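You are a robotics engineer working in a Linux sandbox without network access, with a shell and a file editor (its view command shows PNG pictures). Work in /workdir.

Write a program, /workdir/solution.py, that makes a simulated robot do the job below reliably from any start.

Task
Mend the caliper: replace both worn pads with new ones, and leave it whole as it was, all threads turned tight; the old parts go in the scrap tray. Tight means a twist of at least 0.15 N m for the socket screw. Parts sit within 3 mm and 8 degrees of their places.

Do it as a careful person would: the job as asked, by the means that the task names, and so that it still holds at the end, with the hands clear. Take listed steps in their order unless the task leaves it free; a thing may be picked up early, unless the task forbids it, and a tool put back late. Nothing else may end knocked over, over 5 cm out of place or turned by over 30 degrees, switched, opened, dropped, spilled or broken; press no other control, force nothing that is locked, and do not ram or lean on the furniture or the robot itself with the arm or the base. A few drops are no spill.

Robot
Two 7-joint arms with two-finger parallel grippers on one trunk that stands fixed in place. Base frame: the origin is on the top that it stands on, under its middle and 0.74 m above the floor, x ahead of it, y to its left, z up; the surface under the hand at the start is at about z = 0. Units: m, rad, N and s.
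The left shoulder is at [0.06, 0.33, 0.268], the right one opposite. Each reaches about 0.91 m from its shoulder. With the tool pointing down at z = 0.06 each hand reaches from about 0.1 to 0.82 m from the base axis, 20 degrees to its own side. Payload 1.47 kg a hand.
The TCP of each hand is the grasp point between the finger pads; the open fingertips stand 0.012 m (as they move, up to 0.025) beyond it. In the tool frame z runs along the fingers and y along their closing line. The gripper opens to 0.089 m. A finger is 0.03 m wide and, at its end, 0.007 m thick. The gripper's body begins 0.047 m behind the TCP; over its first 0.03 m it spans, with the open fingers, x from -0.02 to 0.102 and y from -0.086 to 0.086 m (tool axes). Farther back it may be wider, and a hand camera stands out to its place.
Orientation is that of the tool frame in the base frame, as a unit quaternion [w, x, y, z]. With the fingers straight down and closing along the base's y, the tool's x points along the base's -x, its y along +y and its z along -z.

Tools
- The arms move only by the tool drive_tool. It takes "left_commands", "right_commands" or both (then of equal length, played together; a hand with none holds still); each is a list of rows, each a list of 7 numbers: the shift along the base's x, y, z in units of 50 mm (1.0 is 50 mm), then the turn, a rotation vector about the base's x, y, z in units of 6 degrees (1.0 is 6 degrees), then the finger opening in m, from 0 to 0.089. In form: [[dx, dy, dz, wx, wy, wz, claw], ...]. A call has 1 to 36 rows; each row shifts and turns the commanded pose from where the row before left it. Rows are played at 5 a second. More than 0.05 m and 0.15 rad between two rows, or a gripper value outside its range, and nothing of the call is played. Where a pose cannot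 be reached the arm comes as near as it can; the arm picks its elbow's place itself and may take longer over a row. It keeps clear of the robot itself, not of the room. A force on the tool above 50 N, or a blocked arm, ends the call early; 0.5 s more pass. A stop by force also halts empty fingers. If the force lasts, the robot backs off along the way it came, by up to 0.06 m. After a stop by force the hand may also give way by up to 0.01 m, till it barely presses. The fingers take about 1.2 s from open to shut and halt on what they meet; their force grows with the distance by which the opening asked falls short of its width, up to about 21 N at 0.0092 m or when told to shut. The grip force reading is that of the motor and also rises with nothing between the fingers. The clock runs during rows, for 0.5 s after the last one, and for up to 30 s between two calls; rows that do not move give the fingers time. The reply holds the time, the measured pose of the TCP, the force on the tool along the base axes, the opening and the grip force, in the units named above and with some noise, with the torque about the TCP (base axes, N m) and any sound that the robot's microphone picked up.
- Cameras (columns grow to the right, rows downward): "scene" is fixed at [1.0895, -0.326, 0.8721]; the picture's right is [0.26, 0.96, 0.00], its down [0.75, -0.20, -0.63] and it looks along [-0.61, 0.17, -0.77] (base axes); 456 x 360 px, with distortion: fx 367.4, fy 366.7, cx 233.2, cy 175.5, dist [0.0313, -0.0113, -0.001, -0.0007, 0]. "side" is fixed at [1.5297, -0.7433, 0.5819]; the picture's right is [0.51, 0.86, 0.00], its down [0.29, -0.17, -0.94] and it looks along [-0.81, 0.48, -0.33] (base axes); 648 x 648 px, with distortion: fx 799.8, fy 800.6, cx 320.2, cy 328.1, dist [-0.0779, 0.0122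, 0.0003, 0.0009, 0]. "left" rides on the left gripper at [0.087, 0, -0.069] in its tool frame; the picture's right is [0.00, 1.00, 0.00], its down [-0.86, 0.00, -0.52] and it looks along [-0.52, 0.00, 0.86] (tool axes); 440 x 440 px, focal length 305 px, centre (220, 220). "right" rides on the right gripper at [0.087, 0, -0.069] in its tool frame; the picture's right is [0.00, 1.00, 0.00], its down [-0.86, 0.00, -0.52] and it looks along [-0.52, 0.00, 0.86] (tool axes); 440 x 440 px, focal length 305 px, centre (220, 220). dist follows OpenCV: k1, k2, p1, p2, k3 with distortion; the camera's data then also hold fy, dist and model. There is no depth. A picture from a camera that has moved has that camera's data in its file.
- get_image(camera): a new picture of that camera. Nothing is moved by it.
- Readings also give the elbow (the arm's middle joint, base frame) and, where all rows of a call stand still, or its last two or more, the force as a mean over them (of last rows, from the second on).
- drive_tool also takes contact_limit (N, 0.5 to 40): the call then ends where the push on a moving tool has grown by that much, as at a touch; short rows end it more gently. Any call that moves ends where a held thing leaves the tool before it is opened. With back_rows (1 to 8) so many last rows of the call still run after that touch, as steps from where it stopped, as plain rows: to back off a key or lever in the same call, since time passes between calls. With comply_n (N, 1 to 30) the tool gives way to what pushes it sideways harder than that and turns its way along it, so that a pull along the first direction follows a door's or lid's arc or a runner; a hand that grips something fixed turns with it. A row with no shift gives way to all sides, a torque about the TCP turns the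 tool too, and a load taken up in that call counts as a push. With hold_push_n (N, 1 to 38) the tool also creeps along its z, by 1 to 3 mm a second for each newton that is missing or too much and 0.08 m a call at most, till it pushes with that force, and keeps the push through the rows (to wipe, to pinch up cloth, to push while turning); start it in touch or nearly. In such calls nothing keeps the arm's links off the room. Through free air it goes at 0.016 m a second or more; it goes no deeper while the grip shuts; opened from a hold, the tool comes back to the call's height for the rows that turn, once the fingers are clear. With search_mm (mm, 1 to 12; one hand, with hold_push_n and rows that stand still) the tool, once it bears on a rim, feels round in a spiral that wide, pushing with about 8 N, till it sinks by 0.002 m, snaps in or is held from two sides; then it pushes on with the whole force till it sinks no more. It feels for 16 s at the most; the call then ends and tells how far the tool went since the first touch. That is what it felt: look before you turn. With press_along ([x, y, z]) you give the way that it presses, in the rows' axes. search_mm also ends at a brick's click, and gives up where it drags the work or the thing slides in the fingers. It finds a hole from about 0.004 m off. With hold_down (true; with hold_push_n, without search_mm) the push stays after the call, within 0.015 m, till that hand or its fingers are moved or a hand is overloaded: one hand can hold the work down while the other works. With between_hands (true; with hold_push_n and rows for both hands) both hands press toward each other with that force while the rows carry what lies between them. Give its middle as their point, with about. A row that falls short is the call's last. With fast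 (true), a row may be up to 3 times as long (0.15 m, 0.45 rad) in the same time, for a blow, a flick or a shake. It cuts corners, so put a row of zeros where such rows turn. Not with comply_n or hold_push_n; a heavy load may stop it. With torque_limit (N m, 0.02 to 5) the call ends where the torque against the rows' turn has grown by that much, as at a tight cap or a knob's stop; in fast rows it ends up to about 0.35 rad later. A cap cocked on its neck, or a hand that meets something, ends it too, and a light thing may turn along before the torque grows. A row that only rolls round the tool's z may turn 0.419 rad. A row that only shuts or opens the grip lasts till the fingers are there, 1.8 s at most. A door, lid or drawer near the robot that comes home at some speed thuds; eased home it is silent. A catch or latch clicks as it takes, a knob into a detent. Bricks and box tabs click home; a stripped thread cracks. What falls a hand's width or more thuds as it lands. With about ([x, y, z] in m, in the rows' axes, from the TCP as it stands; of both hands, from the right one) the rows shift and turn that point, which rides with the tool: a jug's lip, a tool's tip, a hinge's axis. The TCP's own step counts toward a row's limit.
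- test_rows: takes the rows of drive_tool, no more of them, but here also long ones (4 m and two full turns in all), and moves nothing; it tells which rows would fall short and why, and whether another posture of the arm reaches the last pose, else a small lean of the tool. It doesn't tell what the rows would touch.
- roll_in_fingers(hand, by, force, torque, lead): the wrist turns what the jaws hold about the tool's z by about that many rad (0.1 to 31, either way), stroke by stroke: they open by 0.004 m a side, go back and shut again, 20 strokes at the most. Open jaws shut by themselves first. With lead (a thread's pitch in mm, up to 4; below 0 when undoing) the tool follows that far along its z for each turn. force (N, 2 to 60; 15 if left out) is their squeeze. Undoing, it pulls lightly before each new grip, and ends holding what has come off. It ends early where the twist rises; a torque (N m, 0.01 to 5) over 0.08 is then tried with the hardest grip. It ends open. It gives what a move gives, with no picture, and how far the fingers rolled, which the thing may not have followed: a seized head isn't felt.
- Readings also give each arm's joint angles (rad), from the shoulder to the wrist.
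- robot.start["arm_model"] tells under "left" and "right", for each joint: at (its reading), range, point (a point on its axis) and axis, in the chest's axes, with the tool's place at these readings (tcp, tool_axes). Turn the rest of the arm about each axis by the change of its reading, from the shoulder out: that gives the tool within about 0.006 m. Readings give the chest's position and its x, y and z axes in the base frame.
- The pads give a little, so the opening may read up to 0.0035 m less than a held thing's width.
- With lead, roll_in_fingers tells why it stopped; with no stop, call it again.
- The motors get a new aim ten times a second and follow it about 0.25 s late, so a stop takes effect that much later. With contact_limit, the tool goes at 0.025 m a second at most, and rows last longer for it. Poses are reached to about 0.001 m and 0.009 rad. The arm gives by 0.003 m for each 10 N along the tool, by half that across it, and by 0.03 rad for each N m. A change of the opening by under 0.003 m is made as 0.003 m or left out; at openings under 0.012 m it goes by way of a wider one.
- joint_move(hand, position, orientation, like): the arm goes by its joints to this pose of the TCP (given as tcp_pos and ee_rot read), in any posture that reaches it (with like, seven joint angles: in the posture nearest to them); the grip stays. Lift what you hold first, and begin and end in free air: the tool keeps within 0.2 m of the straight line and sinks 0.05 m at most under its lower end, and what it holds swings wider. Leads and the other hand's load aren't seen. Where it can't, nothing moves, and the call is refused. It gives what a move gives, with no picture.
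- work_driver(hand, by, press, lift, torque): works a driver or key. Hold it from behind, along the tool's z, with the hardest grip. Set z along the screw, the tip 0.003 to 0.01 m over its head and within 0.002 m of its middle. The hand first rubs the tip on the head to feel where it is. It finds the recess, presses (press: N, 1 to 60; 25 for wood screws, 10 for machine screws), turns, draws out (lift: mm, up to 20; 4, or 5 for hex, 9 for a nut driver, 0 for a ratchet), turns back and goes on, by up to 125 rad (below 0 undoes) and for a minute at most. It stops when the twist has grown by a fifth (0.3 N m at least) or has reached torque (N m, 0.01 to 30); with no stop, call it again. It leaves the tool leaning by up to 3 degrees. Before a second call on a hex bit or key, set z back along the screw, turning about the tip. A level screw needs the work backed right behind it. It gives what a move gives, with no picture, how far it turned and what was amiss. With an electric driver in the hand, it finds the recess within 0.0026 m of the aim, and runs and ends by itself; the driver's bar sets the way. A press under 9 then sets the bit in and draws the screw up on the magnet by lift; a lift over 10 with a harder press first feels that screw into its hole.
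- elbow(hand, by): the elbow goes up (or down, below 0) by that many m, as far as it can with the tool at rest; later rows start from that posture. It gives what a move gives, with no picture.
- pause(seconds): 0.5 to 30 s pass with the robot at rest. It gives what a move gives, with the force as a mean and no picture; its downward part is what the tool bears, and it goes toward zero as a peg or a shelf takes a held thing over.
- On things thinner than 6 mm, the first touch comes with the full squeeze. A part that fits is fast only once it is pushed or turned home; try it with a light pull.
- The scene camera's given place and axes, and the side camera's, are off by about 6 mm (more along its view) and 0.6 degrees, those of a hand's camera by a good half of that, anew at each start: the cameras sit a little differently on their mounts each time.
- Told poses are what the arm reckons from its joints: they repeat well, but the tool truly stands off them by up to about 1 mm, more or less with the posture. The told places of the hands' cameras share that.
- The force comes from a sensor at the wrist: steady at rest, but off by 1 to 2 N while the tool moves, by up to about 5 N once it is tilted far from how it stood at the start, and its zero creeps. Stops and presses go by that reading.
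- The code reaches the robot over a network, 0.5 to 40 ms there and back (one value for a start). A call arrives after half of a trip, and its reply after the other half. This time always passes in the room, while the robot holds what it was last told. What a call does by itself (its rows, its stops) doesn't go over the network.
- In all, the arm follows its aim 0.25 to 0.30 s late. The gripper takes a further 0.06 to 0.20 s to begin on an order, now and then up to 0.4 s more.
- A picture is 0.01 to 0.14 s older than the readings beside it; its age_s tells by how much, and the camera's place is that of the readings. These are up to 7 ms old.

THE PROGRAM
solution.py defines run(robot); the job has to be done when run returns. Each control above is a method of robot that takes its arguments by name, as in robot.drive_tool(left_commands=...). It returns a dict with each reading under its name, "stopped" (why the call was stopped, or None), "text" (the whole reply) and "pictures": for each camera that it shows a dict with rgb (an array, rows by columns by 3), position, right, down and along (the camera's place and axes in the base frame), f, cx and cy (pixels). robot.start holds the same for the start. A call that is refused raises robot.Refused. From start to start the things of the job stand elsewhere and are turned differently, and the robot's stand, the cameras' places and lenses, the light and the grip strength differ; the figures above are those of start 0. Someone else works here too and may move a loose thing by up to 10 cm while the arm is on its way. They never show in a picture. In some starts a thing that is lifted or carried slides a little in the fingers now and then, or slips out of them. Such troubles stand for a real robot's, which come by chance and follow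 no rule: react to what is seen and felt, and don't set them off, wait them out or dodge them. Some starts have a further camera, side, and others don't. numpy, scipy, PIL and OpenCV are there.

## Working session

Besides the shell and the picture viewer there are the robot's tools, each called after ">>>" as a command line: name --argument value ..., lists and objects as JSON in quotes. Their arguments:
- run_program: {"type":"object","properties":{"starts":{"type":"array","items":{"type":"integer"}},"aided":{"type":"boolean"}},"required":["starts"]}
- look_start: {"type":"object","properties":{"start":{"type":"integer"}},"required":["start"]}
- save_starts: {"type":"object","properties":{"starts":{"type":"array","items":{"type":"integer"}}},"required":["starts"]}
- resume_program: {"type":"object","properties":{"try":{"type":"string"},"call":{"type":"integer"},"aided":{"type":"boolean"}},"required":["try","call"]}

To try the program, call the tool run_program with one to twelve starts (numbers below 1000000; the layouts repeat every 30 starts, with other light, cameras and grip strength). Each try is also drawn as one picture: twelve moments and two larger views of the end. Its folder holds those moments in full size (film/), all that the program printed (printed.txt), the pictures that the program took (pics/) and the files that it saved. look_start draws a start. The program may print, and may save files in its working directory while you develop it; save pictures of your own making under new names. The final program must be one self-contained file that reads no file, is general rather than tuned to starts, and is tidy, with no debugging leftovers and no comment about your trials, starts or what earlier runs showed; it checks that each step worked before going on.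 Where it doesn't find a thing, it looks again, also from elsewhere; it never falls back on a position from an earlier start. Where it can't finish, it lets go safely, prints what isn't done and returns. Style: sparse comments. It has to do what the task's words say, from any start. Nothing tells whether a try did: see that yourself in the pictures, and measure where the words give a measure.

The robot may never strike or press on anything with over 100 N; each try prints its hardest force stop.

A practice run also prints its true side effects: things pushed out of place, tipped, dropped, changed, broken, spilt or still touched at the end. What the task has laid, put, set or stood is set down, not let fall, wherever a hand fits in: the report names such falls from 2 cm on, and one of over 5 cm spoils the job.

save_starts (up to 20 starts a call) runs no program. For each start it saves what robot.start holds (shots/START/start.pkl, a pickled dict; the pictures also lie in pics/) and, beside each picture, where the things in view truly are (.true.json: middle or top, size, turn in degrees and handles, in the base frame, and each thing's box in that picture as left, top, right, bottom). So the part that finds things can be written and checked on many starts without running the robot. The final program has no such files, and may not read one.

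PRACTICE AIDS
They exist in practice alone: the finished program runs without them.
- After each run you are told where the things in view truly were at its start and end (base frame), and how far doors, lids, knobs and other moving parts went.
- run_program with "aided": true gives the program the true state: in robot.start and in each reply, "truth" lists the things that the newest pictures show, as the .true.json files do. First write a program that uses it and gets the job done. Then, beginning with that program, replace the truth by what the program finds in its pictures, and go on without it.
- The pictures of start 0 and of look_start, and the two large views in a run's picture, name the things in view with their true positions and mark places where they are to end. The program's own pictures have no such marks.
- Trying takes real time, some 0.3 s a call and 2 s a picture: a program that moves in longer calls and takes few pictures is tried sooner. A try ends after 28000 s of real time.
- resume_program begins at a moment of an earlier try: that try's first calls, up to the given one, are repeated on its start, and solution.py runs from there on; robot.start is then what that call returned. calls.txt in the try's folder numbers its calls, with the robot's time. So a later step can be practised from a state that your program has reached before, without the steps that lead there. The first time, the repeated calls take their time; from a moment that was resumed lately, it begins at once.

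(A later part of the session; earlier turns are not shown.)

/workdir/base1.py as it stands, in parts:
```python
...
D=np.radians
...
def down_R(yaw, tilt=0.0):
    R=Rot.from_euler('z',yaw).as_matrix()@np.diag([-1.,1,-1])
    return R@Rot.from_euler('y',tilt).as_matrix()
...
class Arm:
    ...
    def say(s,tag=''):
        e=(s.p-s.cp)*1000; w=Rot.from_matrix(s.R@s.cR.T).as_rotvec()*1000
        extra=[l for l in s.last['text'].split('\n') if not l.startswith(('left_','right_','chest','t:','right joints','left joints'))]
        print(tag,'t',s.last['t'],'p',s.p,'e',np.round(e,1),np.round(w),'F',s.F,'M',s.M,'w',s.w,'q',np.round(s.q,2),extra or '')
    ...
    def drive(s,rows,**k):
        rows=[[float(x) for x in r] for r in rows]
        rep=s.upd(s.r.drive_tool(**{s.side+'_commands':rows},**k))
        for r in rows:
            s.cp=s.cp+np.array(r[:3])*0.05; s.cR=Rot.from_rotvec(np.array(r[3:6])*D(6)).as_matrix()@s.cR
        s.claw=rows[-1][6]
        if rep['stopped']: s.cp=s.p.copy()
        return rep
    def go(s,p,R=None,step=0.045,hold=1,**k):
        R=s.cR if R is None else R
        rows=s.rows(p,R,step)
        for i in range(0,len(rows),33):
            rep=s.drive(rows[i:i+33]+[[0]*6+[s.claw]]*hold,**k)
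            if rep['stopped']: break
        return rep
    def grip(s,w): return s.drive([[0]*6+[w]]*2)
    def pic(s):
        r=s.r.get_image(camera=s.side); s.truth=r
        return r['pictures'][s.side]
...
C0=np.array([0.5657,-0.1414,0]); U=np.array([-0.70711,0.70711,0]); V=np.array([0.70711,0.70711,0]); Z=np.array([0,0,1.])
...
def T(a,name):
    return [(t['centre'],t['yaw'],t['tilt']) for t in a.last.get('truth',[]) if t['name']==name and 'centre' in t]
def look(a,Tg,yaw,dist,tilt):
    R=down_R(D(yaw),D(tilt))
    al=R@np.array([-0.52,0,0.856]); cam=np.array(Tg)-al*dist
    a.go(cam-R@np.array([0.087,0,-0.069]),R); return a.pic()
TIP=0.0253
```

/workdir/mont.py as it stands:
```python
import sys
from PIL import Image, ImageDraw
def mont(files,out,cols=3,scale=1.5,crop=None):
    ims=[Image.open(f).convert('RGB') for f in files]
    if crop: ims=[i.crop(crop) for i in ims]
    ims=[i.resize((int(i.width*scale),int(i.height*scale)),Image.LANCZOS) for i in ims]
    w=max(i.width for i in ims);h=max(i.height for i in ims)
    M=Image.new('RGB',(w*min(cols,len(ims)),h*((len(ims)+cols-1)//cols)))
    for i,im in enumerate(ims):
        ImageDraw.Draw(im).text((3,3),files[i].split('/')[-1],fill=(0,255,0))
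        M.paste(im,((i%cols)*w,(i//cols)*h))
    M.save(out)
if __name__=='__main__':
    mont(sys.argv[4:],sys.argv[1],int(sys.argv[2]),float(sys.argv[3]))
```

```bash
cd /workdir; cut -c1-200 runs/009_start0/printed.txt | head -32; tail -3 runs/009_start0/calls.txt
```

```text
0 t 13.0 [ 0.6065 -0.1001  0.1496] F [ 0.49  0.55 -2.55] Mz 0.01 0.0116 [(79.0, 0.13, 0)] 
1 t 21.7 [ 0.6065 -0.1001  0.1501] F [ 1.03  0.78 -1.58] Mz 0.01 0.0116 [(20.0, 0.131, 0)] 
2 t 31.0 [ 0.6071 -0.1001  0.1515] F [ 0.97  0.11 -2.13] Mz 0.02 0.0116 [(-40.0, 0.132, 0)] 
3 t 39.6 [ 0.606  -0.1001  0.1499] F [-2.11  2.27 -2.2 ] Mz 0.01 0.0133 [(-101.0, 0.133, 0)] 
4 t 48.5 [ 0.6061 -0.1001  0.1521] F [-2.26  1.41 -0.76] Mz 0.02 0.0116 [(-160.0, 0.134, 0)] 
5 t 57.5 [ 0.6063 -0.1     0.1543] F [ 0.75  0.56 -0.88] Mz 0.01 0.0116 [(140.0, 0.135, 0)] 
 up [ 0.6063 -0.1001  0.1546] [ 3.07  1.95 -6.98] 0.0116 [(140.0, 0.135, 0)]
 down [ 0.6063 -0.1     0.1546] [-1.22 -0.42  1.86] 0.0116 [(140.0, 0.135, 0)]
6 t 69.2 [ 0.6061 -0.1001  0.154 ] F [-1.87  0.96 -2.39] Mz 0.02 0.0116 [(80.0, 0.136, 0)] 
7 t 78.1 [ 0.6071 -0.1002  0.1561] F [0.08 0.06 0.12] Mz 0.01 0.0133 [(20.0, 0.139, 0)] 
 up [ 0.607  -0.1004  0.1602] [ 0.19 -0.24 -0.04] 0.0133 [(20.0, 0.143, 0)]
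 down [ 0.6067 -0.1001  0.1542] [-0.59  0.15 -0.19] 0.0133 [(20.0, 0.137, 1)]
 rel [(20.0, 0.136, 0)]
0 t 94.2 [ 0.5244 -0.1824  0.1496] F [ 1.32  0.4  -2.87] Mz 0.0 0.0116 [(78.0, 0.13, 0)] 
1 t 102.8 [ 0.5239 -0.1824  0.1487] F [-1.93  1.02 -0.87] Mz 0.02 0.0116 [(19.0, 0.131, 0)] 
2 t 111.9 [ 0.5241 -0.1822  0.1489] F [ 0.97  1.22 -1.64] Mz 0.04 0.0133 [(-42.0, 0.132, 0)] 
3 t 120.8 [ 0.5241 -0.1824  0.1522] F [-1.9   1.74 -0.32] Mz 0.0 0.0116 [(-100.0, 0.133, 0)] 
4 t 129.6 [ 0.5244 -0.1824  0.1532] F [ 1.41  0.53 -2.26] Mz 0.02 0.0116 [(-159.0, 0.134, 0)] 
5 t 138.3 [ 0.5241 -0.1822  0.154 ] F [-2.08  1.71 -0.47] Mz 0.01 0.0112 [(140.0, 0.135, 0)] 
 up [ 0.5241 -0.1823  0.1543] [ 1.15  2.97 -9.38] 0.0116 [(140.0, 0.135, 0)]
 down [ 0.5241 -0.1822  0.1543] [-6.06  0.54  1.95] 0.0116 [(140.0, 0.135, 0)]
6 t 150.9 [ 0.5244 -0.1823  0.1538] F [ 1.26  0.57 -2.55] Mz 0.03 0.0133 [(81.0, 0.136, 0)] 
7 t 159.9 [ 0.5244 -0.1822  0.1566] F [-0.35  0.13  0.2 ] Mz 0.01 0.0133 [(21.0, 0.139, 0)] 
 up [ 0.5243 -0.1821  0.1607] [-0.04  0.35 -0.03] 0.0133 [(21.0, 0.143, 0)]
 down [ 0.5243 -0.1823  0.1544] [ 0.25 -0.43 -0.41] 0.0112 [(20.0, 0.136, 0)]
 rel [(20.0, 0.136, 0)]
time 289.4937114715576
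bar t 171.8 p [ 0.5654 -0.141   0.1377] e [-0.3  0.4 -0.3] [4. 2. 0.] F [-0.18  0.62  0.16] M [-0.01 -0.14  0.04] w 0.024 q [-0.18  0.39  0.6   1.89 -0.26  0.95 -0.25] 
lift t 173.3 p [ 0.5654 -0.1419  0.1428] e [-0.3 -0.5 -1.2] [4. 2. 0.] F [-0.1   0.08 -2.8 ] M [-0.01 -0.02  0.  ] w 0.024 q [-0.19  0.38  0.6   1.88 -0.25  0.96 -0.26] 
[([0.566, -0.142, 0.124], 135.0, 0)] [([0.607, -0.1, 0.122], 20.0, 0), ([0.525, -0.182, 0.122], 20.0, 0)]
lift t 174.8 p [ 0.5661 -0.1414  0.1502] e [0.4 0.  0.2] [4. 2. 0.] F [ 0.58  0.16 -6.72] M [-0.02  0.01  0.02] w 0.024 q [-0.19  0.37  0.6   1.87 -0.24  0.98 -0.26] 
[([0.566, -0.141, 0.131], 135.0, 1)] [([0.607, -0.1, 0.126], 18.0, 1), ([0.526, -0.181, 0.128], 20.0, 1)]
64 179.7 s drive_tool
65 179.7 s get_image
66 179.7 s get_image
```

```bash
cd /workdir; cat base1.py > solution.py; cat >> solution.py <<'E'
def run(robot):
    st=robot.pause(seconds=0.5)
    a=Arm(robot,'right',st); a.cR=down_R(D(-135))
    t0=time.time()
    P=C0-0.165*V+0.05*U
    a.go(P+Z*0.2,down_R(D(-225))); a.pic(); print(T(a,'retaining bar'),T(a,'socket screw'))
    a.go(P+Z*0.048,step=0.03); a.say()
    for k in range(8):
        a.go(a.cp-Z*0.0028,hold=2); print(a.p,a.F,T(a,'retaining bar'),T(a,'socket screw'))
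        if a.F[2]>2: break
    a.pic()
    a.grip(0.04); a.go(a.cp+Z*0.05); print(T(a,'retaining bar'),T(a,'socket screw'))
    look(a,P+Z*0.015,-225,0.19,0)
    look(a,P+Z*0.015,-135,0.19,0)
    a.go(P+Z*0.2)
    a.claw=0.089
    look(a,C0+Z*0.10,-135,0.18,0)
    look(a,C0+Z*0.10,-225,0.18,0)
    a.claw=0.02
    for sg in (1,-1):
        S=C0+sg*0.024*V
        a.go(S+Z*0.17,down_R(D(-225)))
        a.go(S+Z*(0.096+TIP),step=0.01); a.say('at spring'); a.pic(); a.grip(0); a.say('grip')
        a.go(a.cp+Z*0.012,step=0.004,hold=2); a.say('lift'); print(T(a,'pad spring'),T(a,'worn pad'))
        a.go(a.cp+Z*0.05,step=0.02); a.pic()
        Q=P+V*(0.045 if sg>0 else -0.045)
        a.go(Q+Z*0.17); a.go(Q+Z*0.037,step=0.03)
        a.drive([[0,0,-0.04,0,0,0,0]]*6,contact_limit=2); a.say('down')
        a.grip(0.02); a.go(a.cp+Z*0.04,step=0.02); print(T(a,'pad spring'))
        a.pic()
        a.go(Q+Z*0.17)
    a.claw=0.089
    look(a,C0+Z*0.09,-225,0.18,0)
    look(a,C0+Z*0.09,-135,0.18,0)
    print('time',time.time()-t0)
    a.claw=0.016
    S=C0+0.025*V
    a.go(S+Z*0.17,down_R(D(-225)))
    a.go(S+Z*(0.0925+TIP),step=0.01); a.say('at pad'); a.pic(); a.grip(0); a.say('grip')
    a.go(a.cp+Z*0.012,step=0.004,hold=2); a.say('lift'); print(T(a,'worn pad'))
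    a.go(a.cp+Z*0.085,step=0.01); a.say(); a.pic();robot.get_image(camera='side')
    TR=np.array([0.272,0.018,0])
    a.go(TR+Z*0.215,down_R(D(-191))); a.pic()
    a.go(TR+Z*0.092,step=0.03); a.drive([[0,0,-0.04,0,0,0,0]]*8,contact_limit=2); a.say('down'); print(T(a,'worn pad'))
    a.grip(0.03); a.go(a.cp+Z*0.12); a.pic(); print(T(a,'worn pad'))
    a.claw=0.089
    look(a,C0+Z*0.09,-225,0.18,0)
    look(a,C0+Z*0.09,-135,0.18,0)
    look(a,C0+Z*0.09,-135,0.16,25)
    print('time',time.time()-t0)
E
```

```text
(no output)
```

>>> resume_program --try "009_start0" --call 66 --aided true

```text
start 0: the program ran to its end; ended at 271 s after 77 calls; force stops 1, the hardest at 50 N; side effects: pad set leaflet is still touched; picture: runs/010_start0/film.png
truly, at the start (base frame, m): new brake pad middle [0.762, -0.29, 0.04], turned 118.0 degrees; pad spring middle [0.583, -0.124, 0.099], turned 135.0 degrees; new brake pad middle [0.719, -0.313, 0.04], turned 118.0 degrees; pad spring middle [0.549, -0.158, 0.099], turned 135.0 degrees; retaining bar middle [0.566, -0.141, 0.119], turned 135.0 degrees; socket screw middle [0.607, -0.1, 0.114], turned 135.0 degrees; socket screw middle [0.525, -0.182, 0.114], turned 135.0 degrees; worn pad middle [0.582, -0.125, 0.072], turned 135.0 degrees; worn pad middle [0.55, -0.157, 0.072], turned -45.0 degrees; scrap tray top [0.272, 0.018, 0.004], turned 169.0 degrees; leaflet middle [0.364, -0.46, 0.133], turned 134.0 degrees; brake caliper middle [0.566, -0.141, 0.072], turned 135.0 degrees; hex key middle [0.599, -0.461, 0.054], turned -167.0 degrees; scrap tray middle [0.272, 0.018, 0.015], turned 169.0 degrees; key holder middle [0.591, -0.427, 0.018], turned 103.0 degrees
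truly, at the end (base frame, m): new brake pad middle [0.762, -0.29, 0.04], turned 118.0 degrees; pad spring middle [0.445, -0.19, 0.009], turned 135.0 degrees; new brake pad middle [0.719, -0.313, 0.04], turned 118.0 degrees; pad spring middle [0.381, -0.254, 0.009], turned 135.0 degrees; retaining bar middle [0.413, -0.222, 0.01], turned 45.0 degrees; socket screw middle [0.454, -0.262, 0.014], turned -72.0 degrees; socket screw middle [0.372, -0.182, 0.014], turned -69.0 degrees; worn pad middle [0.372, -0.058, 0.02], turned 162.0 degrees; worn pad middle [0.55, -0.157, 0.072], turned -45.0 degrees; scrap tray top [0.261, 0.023, 0.004], turned 169.0 degrees; brake caliper middle [0.566, -0.141, 0.072], turned 135.0 degrees; pad holder middle [0.742, -0.301, 0.013], turned 118.0 degrees; key holder middle [0.591, -0.427, 0.018], turned 103.0 degrees; hex key middle [0.599, -0.461, 0.054], turned -167.0 degrees; scrap tray middle [0.261, 0.023, 0.015], turned 169.0 degrees; leaflet middle [0.36, -0.486, 0.139], turned 137.0 degrees
 N']
grip t 228.7 p [ 0.5492 -0.159   0.1246] e [ 0.5 -0.6  3.3] [-4. -0.  4.] F [-1.77 -0.66  7.27] M [-0.05  0.07  0.01] w 0.0104 q [ 0.09  0.29  0.26  2.   -0.1   0.87  1.19] ['stops so far: 1, the hardest at 50 N']
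lift t 230.5 p [ 0.5483 -0.159   0.1329] e [-0.4 -0.6 -0.4] [-2.  1.  4.] F [0.02 0.09 0.59] M [-0.01  0.    0.01] w 0.0104 q [ 0.09  0.27  0.27  1.99 -0.1   0.89  1.19] ['stops so far: 1, the hardest at 50 N']
[([0.445, -0.19, 0.009], 135.0, 0), ([0.548, -0.159, 0.107], 135.0, 1)] [([0.582, -0.125, 0.072], 135.0, 1), ([0.55, -0.157, 0.072], -45.0, 1)]
down t 236.5 p [ 0.3813 -0.2552  0.0347] e [0. 0. 0.] [-4.  2.  4.] F [-0.5  0.1  0.8] M [-0.05 -0.07  0.  ] w 0.0104 q [ 0.01 -0.03  0.23  2.75  0.01  0.42  1.  ] ['stops so far: 1, the hardest at 50 N', "stopped in row 3 (right hand): the force on the tool changed by as much as was asked; the commanded pose now lies on the row's line, as far along as the tool got"]
[([0.445, -0.19, 0.009], 135.0, 0), ([0.381, -0.254, 0.009], 135.0, 0)]
time 85.5464117527008
at pad t 250.4 p [ 0.5851 -0.1224  0.126 ] e [1.7 1.3 8.2] [  5. -13.   8.] F [-4.1 -0.7 12.4] M [ 0.12 -0.23  0.02] w 0.0156 q [ 0.18  0.42  0.22  1.81 -0.12  0.92  1.23] ['stops so far: 1, the hardest at 50 N']
grip t 251.9 p [ 0.5849 -0.1233  0.1234] e [1.5 0.4 5.6] [ 0. -4.  1.] F [-3.46 -1.14 10.59] M [-0.14  0.12 -0.12] w 0.0053 q [ 0.18  0.43  0.22  1.8  -0.12  0.92  1.24] ['stops so far: 1, the hardest at 50 N']
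lift t 253.4 p [ 0.5836 -0.1233  0.1294] e [ 0.2  0.4 -0.4] [-2. -4.  8.] F [ 0.27 -0.7  -2.74] M [ 0.02 -0.07  0.  ] w 0.0048 q [ 0.18  0.42  0.22  1.8  -0.11  0.94  1.23] ['stops so far: 1, the hardest at 50 N']
[([0.582, -0.124, 0.078], 135.0, 0), ([0.55, -0.157, 0.072], -45.0, 1)]
 t 256.0 p [ 0.5835 -0.1231  0.2146] e [ 0.1  0.6 -0.2] [-1. -2.  8.] F [-0.1  0.1 -2.4] M [-0.02 -0.01  0.01] w 0.0048 q [ 0.18  0.33  0.23  1.67 -0.08  1.15  1.21] ['stops so far: 1, the hardest at 50 N']
down t 261.5 p [ 0.3809 -0.0292  0.097 ] e [0. 0. 0.] [   8.   -3. -202.] F [ 0.9  0.6 -0.9] M [-0.08 -0.09 -0.01] w 0.0048 q [-0.62  0.63  1.44  2.28 -0.81  0.94  1.73] ['stops so far: 1, the hardest at 50 N', "stopped in row 2 (right hand): the force on the tool changed by as much as was asked; the commanded pose now lies on the row's line, as far along as the tool got"]
[([0.374, -0.028, 0.051], 158.0, 23), ([0.55, -0.157, 0.072], -45.0, 1)]
[([0.372, -0.058, 0.02], 162.0, 90), ([0.55, -0.157, 0.072], -45.0, 1)]
time 115.45781326293945
```

```bash
cd /workdir; sed 's/ e \[[^]]*\] \[[^]]*\]//' runs/010_start0/printed.txt | cut -c1-330 | sed -n '1,24p'; ls runs/010_start0/pics | grep png | tr '\n' ' '
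```

```text
[([0.413, -0.222, 0.18], 45.0, 1)] [([0.454, -0.263, 0.175], -72.0, 1), ([0.372, -0.182, 0.177], -69.0, 1)]
 t 185.8 p [ 0.4133 -0.2221  0.0478] F [-0.2  0.3 -2.6] M [-0.04 -0.03  0.01] w 0.024 q [-0.36  0.04  0.64  2.61 -0.05  0.5   1.12] 
[ 0.4133 -0.2218  0.0447] [-0.15  0.21 -2.81] [([0.414, -0.222, 0.026], 45.0, 1)] [([0.454, -0.263, 0.021], -72.0, 1), ([0.372, -0.182, 0.022], -69.0, 1)]
[ 0.4132 -0.2218  0.0423] [ 0.05 -0.02 -2.92] [([0.414, -0.222, 0.023], 45.0, 1)] [([0.455, -0.263, 0.018], -72.0, 1), ([0.372, -0.182, 0.02], -69.0, 1)]
[ 0.4132 -0.2219  0.0392] [-0.15 -0.09 -3.  ] [([0.414, -0.222, 0.02], 45.0, 1)] [([0.454, -0.263, 0.015], -72.0, 1), ([0.372, -0.182, 0.017], -69.0, 1)]
[ 0.4131 -0.2219  0.0369] [-0.09  0.07 -2.79] [([0.413, -0.222, 0.018], 45.0, 1)] [([0.454, -0.263, 0.014], -72.0, 0), ([0.372, -0.182, 0.015], -69.0, 1)]
[ 0.4132 -0.2221  0.0341] [-0.4   0.22 -2.46] [([0.414, -0.222, 0.015], 45.0, 1)] [([0.454, -0.262, 0.014], -72.0, 0), ([0.371, -0.182, 0.014], -69.0, 0)]
[ 0.4132 -0.2222  0.0311] [ 0.16 -0.04 -2.77] [([0.413, -0.222, 0.012], 45.0, 1)] [([0.454, -0.262, 0.014], -72.0, 0), ([0.371, -0.182, 0.014], -69.0, 0)]
[ 0.4134 -0.222   0.0297] [0.28 0.13 0.14] [([0.414, -0.222, 0.01], 45.0, 0)] [([0.454, -0.262, 0.014], -72.0, 0), ([0.372, -0.182, 0.014], -69.0, 0)]
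[ 0.4133 -0.222   0.0293] [-3.19  0.07  8.13] [([0.414, -0.222, 0.01], 45.0, 0)] [([0.454, -0.262, 0.014], -72.0, 0), ([0.372, -0.182, 0.014], -69.0, 0)]
[([0.413, -0.222, 0.01], 45.0, 0)] [([0.454, -0.262, 0.014], -72.0, 0), ([0.372, -0.182, 0.014], -69.0, 0)]
at spring t 211.5 p [ 0.5829 -0.1231  0.1259] F [-2.4 -0.9  7.1] M [ 0.09 -0.04  0.03] w 0.0192 q [ 0.12  0.42  0.29  1.81 -0.15  0.93  1.26] 
grip t 212.8 p [ 0.583  -0.1227  0.1244] F [-0.97  0.18  5.8 ] M [0.12 0.11 0.01] w 0.0104 q [ 0.12  0.43  0.29  1.8  -0.14  0.93  1.25] 
lift t 214.5 p [ 0.5822 -0.124   0.1331] F [-0.08  0.27  0.48] M [-0.04 -0.02  0.01] w 0.0104 q [ 0.12  0.41  0.29  1.8  -0.14  0.95  1.25] 
[([0.583, -0.124, 0.108], 135.0, 0), ([0.549, -0.158, 0.099], 135.0, 1)] [([0.582, -0.125, 0.072], 135.0, 1), ([0.55, -0.157, 0.072], -45.0, 1)]
down t 220.3 p [ 0.4445 -0.1888  0.038 ] F [-2.2  0.2  2.3] M [ 0.02 -0.19  0.07] w 0.0104 q [ 0.07  0.18  0.27  2.48 -0.1   0.5   1.21] ['stops so far: 1, the hardest at 50 N', "stopped in row 3 (right hand): the force on the tool changed by as much as was asked; the commanded pose now lies on the row's line, as far along as th
[([0.445, -0.19, 0.009], 135.0, 0), ([0.549, -0.158, 0.099], 135.0, 1)]
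at spring t 227.2 p [ 0.5487 -0.1585  0.1259] F [-2.6 -0.3  8.1] M [-0.09  0.16  0.  ] w 0.0201 q [ 0.09  0.29  0.27  2.   -0.1   0.87  1.19] ['stops so far: 1, the hardest at 50 N']
grip t 228.7 p [ 0.5492 -0.159   0.1246] F [-1.77 -0.66  7.27] M [-0.05  0.07  0.01] w 0.0104 q [ 0.09  0.29  0.26  2.   -0.1   0.87  1.19] ['stops so far: 1, the hardest at 50 N']
lift t 230.5 p [ 0.5483 -0.159   0.1329] F [0.02 0.09 0.59] M [-0.01  0.    0.01] w 0.0104 q [ 0.09  0.27  0.27  1.99 -0.1   0.89  1.19] ['stops so far: 1, the hardest at 50 N']
[([0.445, -0.19, 0.009], 135.0, 0), ([0.548, -0.159, 0.107], 135.0, 1)] [([0.582, -0.125, 0.072], 135.0, 1), ([0.55, -0.157, 0.072], -45.0, 1)]
down t 236.5 p [ 0.3813 -0.2552  0.0347] F [-0.5  0.1  0.8] M [-0.05 -0.07  0.  ] w 0.0104 q [ 0.01 -0.03  0.23  2.75  0.01  0.42  1.  ] ['stops so far: 1, the hardest at 50 N', "stopped in row 3 (right hand): the force on the tool changed by as much as was asked; the commanded pose now lies on the row's line, as far along as th
[([0.445, -0.19, 0.009], 135.0, 0), ([0.381, -0.254, 0.009], 135.0, 0)]
time 85.5464117527008
088_side.png 092_right.png 103_right.png 107_right.png 109_right.png 113_right.png 115_right.png 118_right.png 122_right.png 129_right.png 133_right.png 138_right.png 144_right.png 147_right.png 150_right.png 153_right.png 157_right.png 158_side.png 161_right.png 166_right.png 168_right.png 170_right.png 172_right.png 
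```

View /workdir/runs/010_start0/film.png

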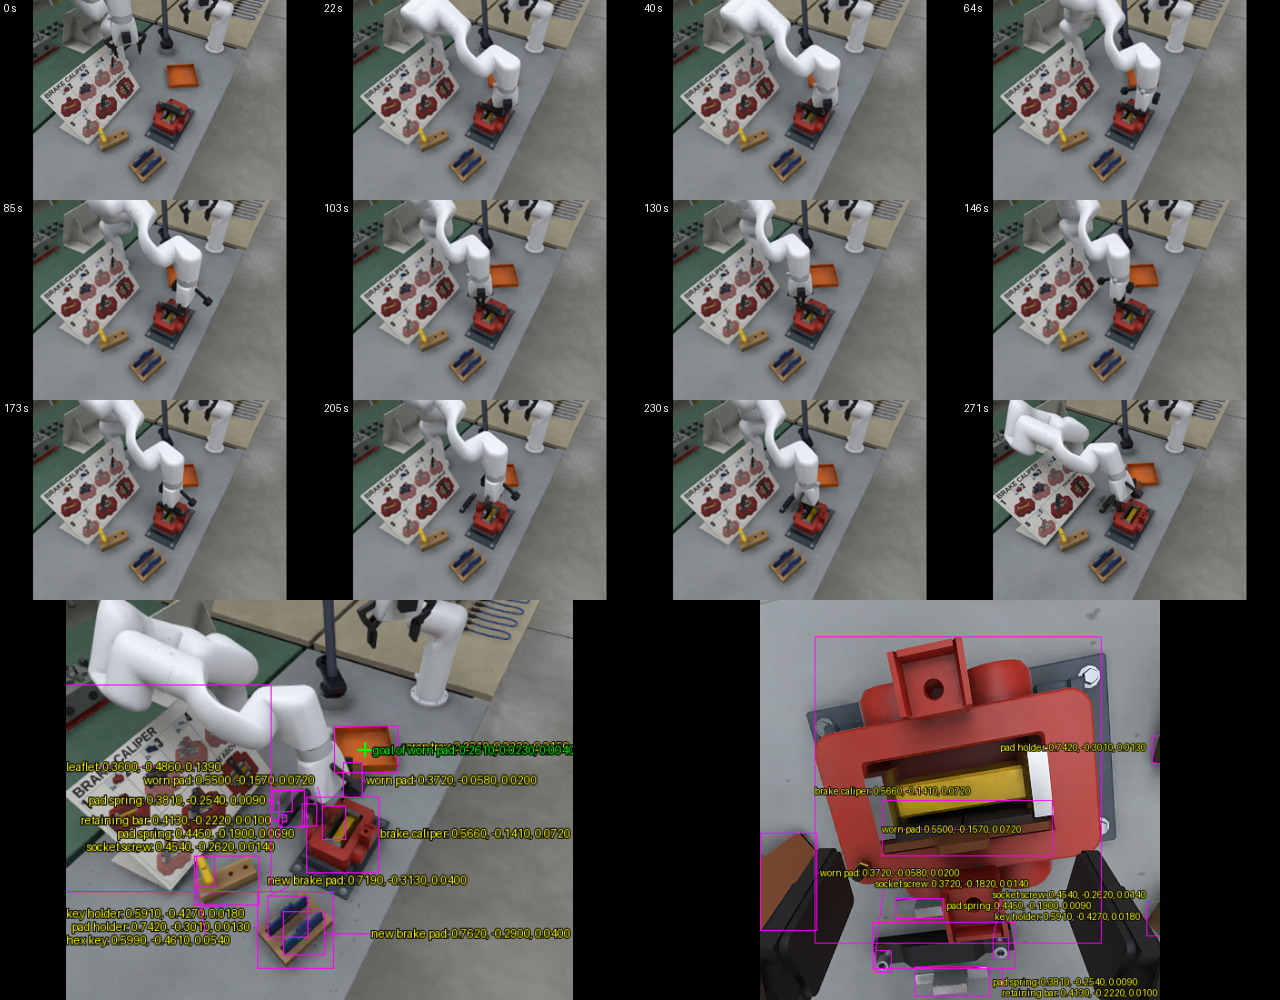

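```bash
cd /workdir; P=runs/010_start0/pics; python3 mont.py v/a.png 3 1.5 $P/092_right.png $P/107_right.png $P/109_right.png $P/113_right.png $P/115_right.png $P/122_right.png;  python3 mont.py v/b.png 3 1.5 $P/147_right.png $P/150_right.png $P/153_right.png $P/157_right.png $P/168_right.png $P/144_right.png
```

```text
(no output)
```

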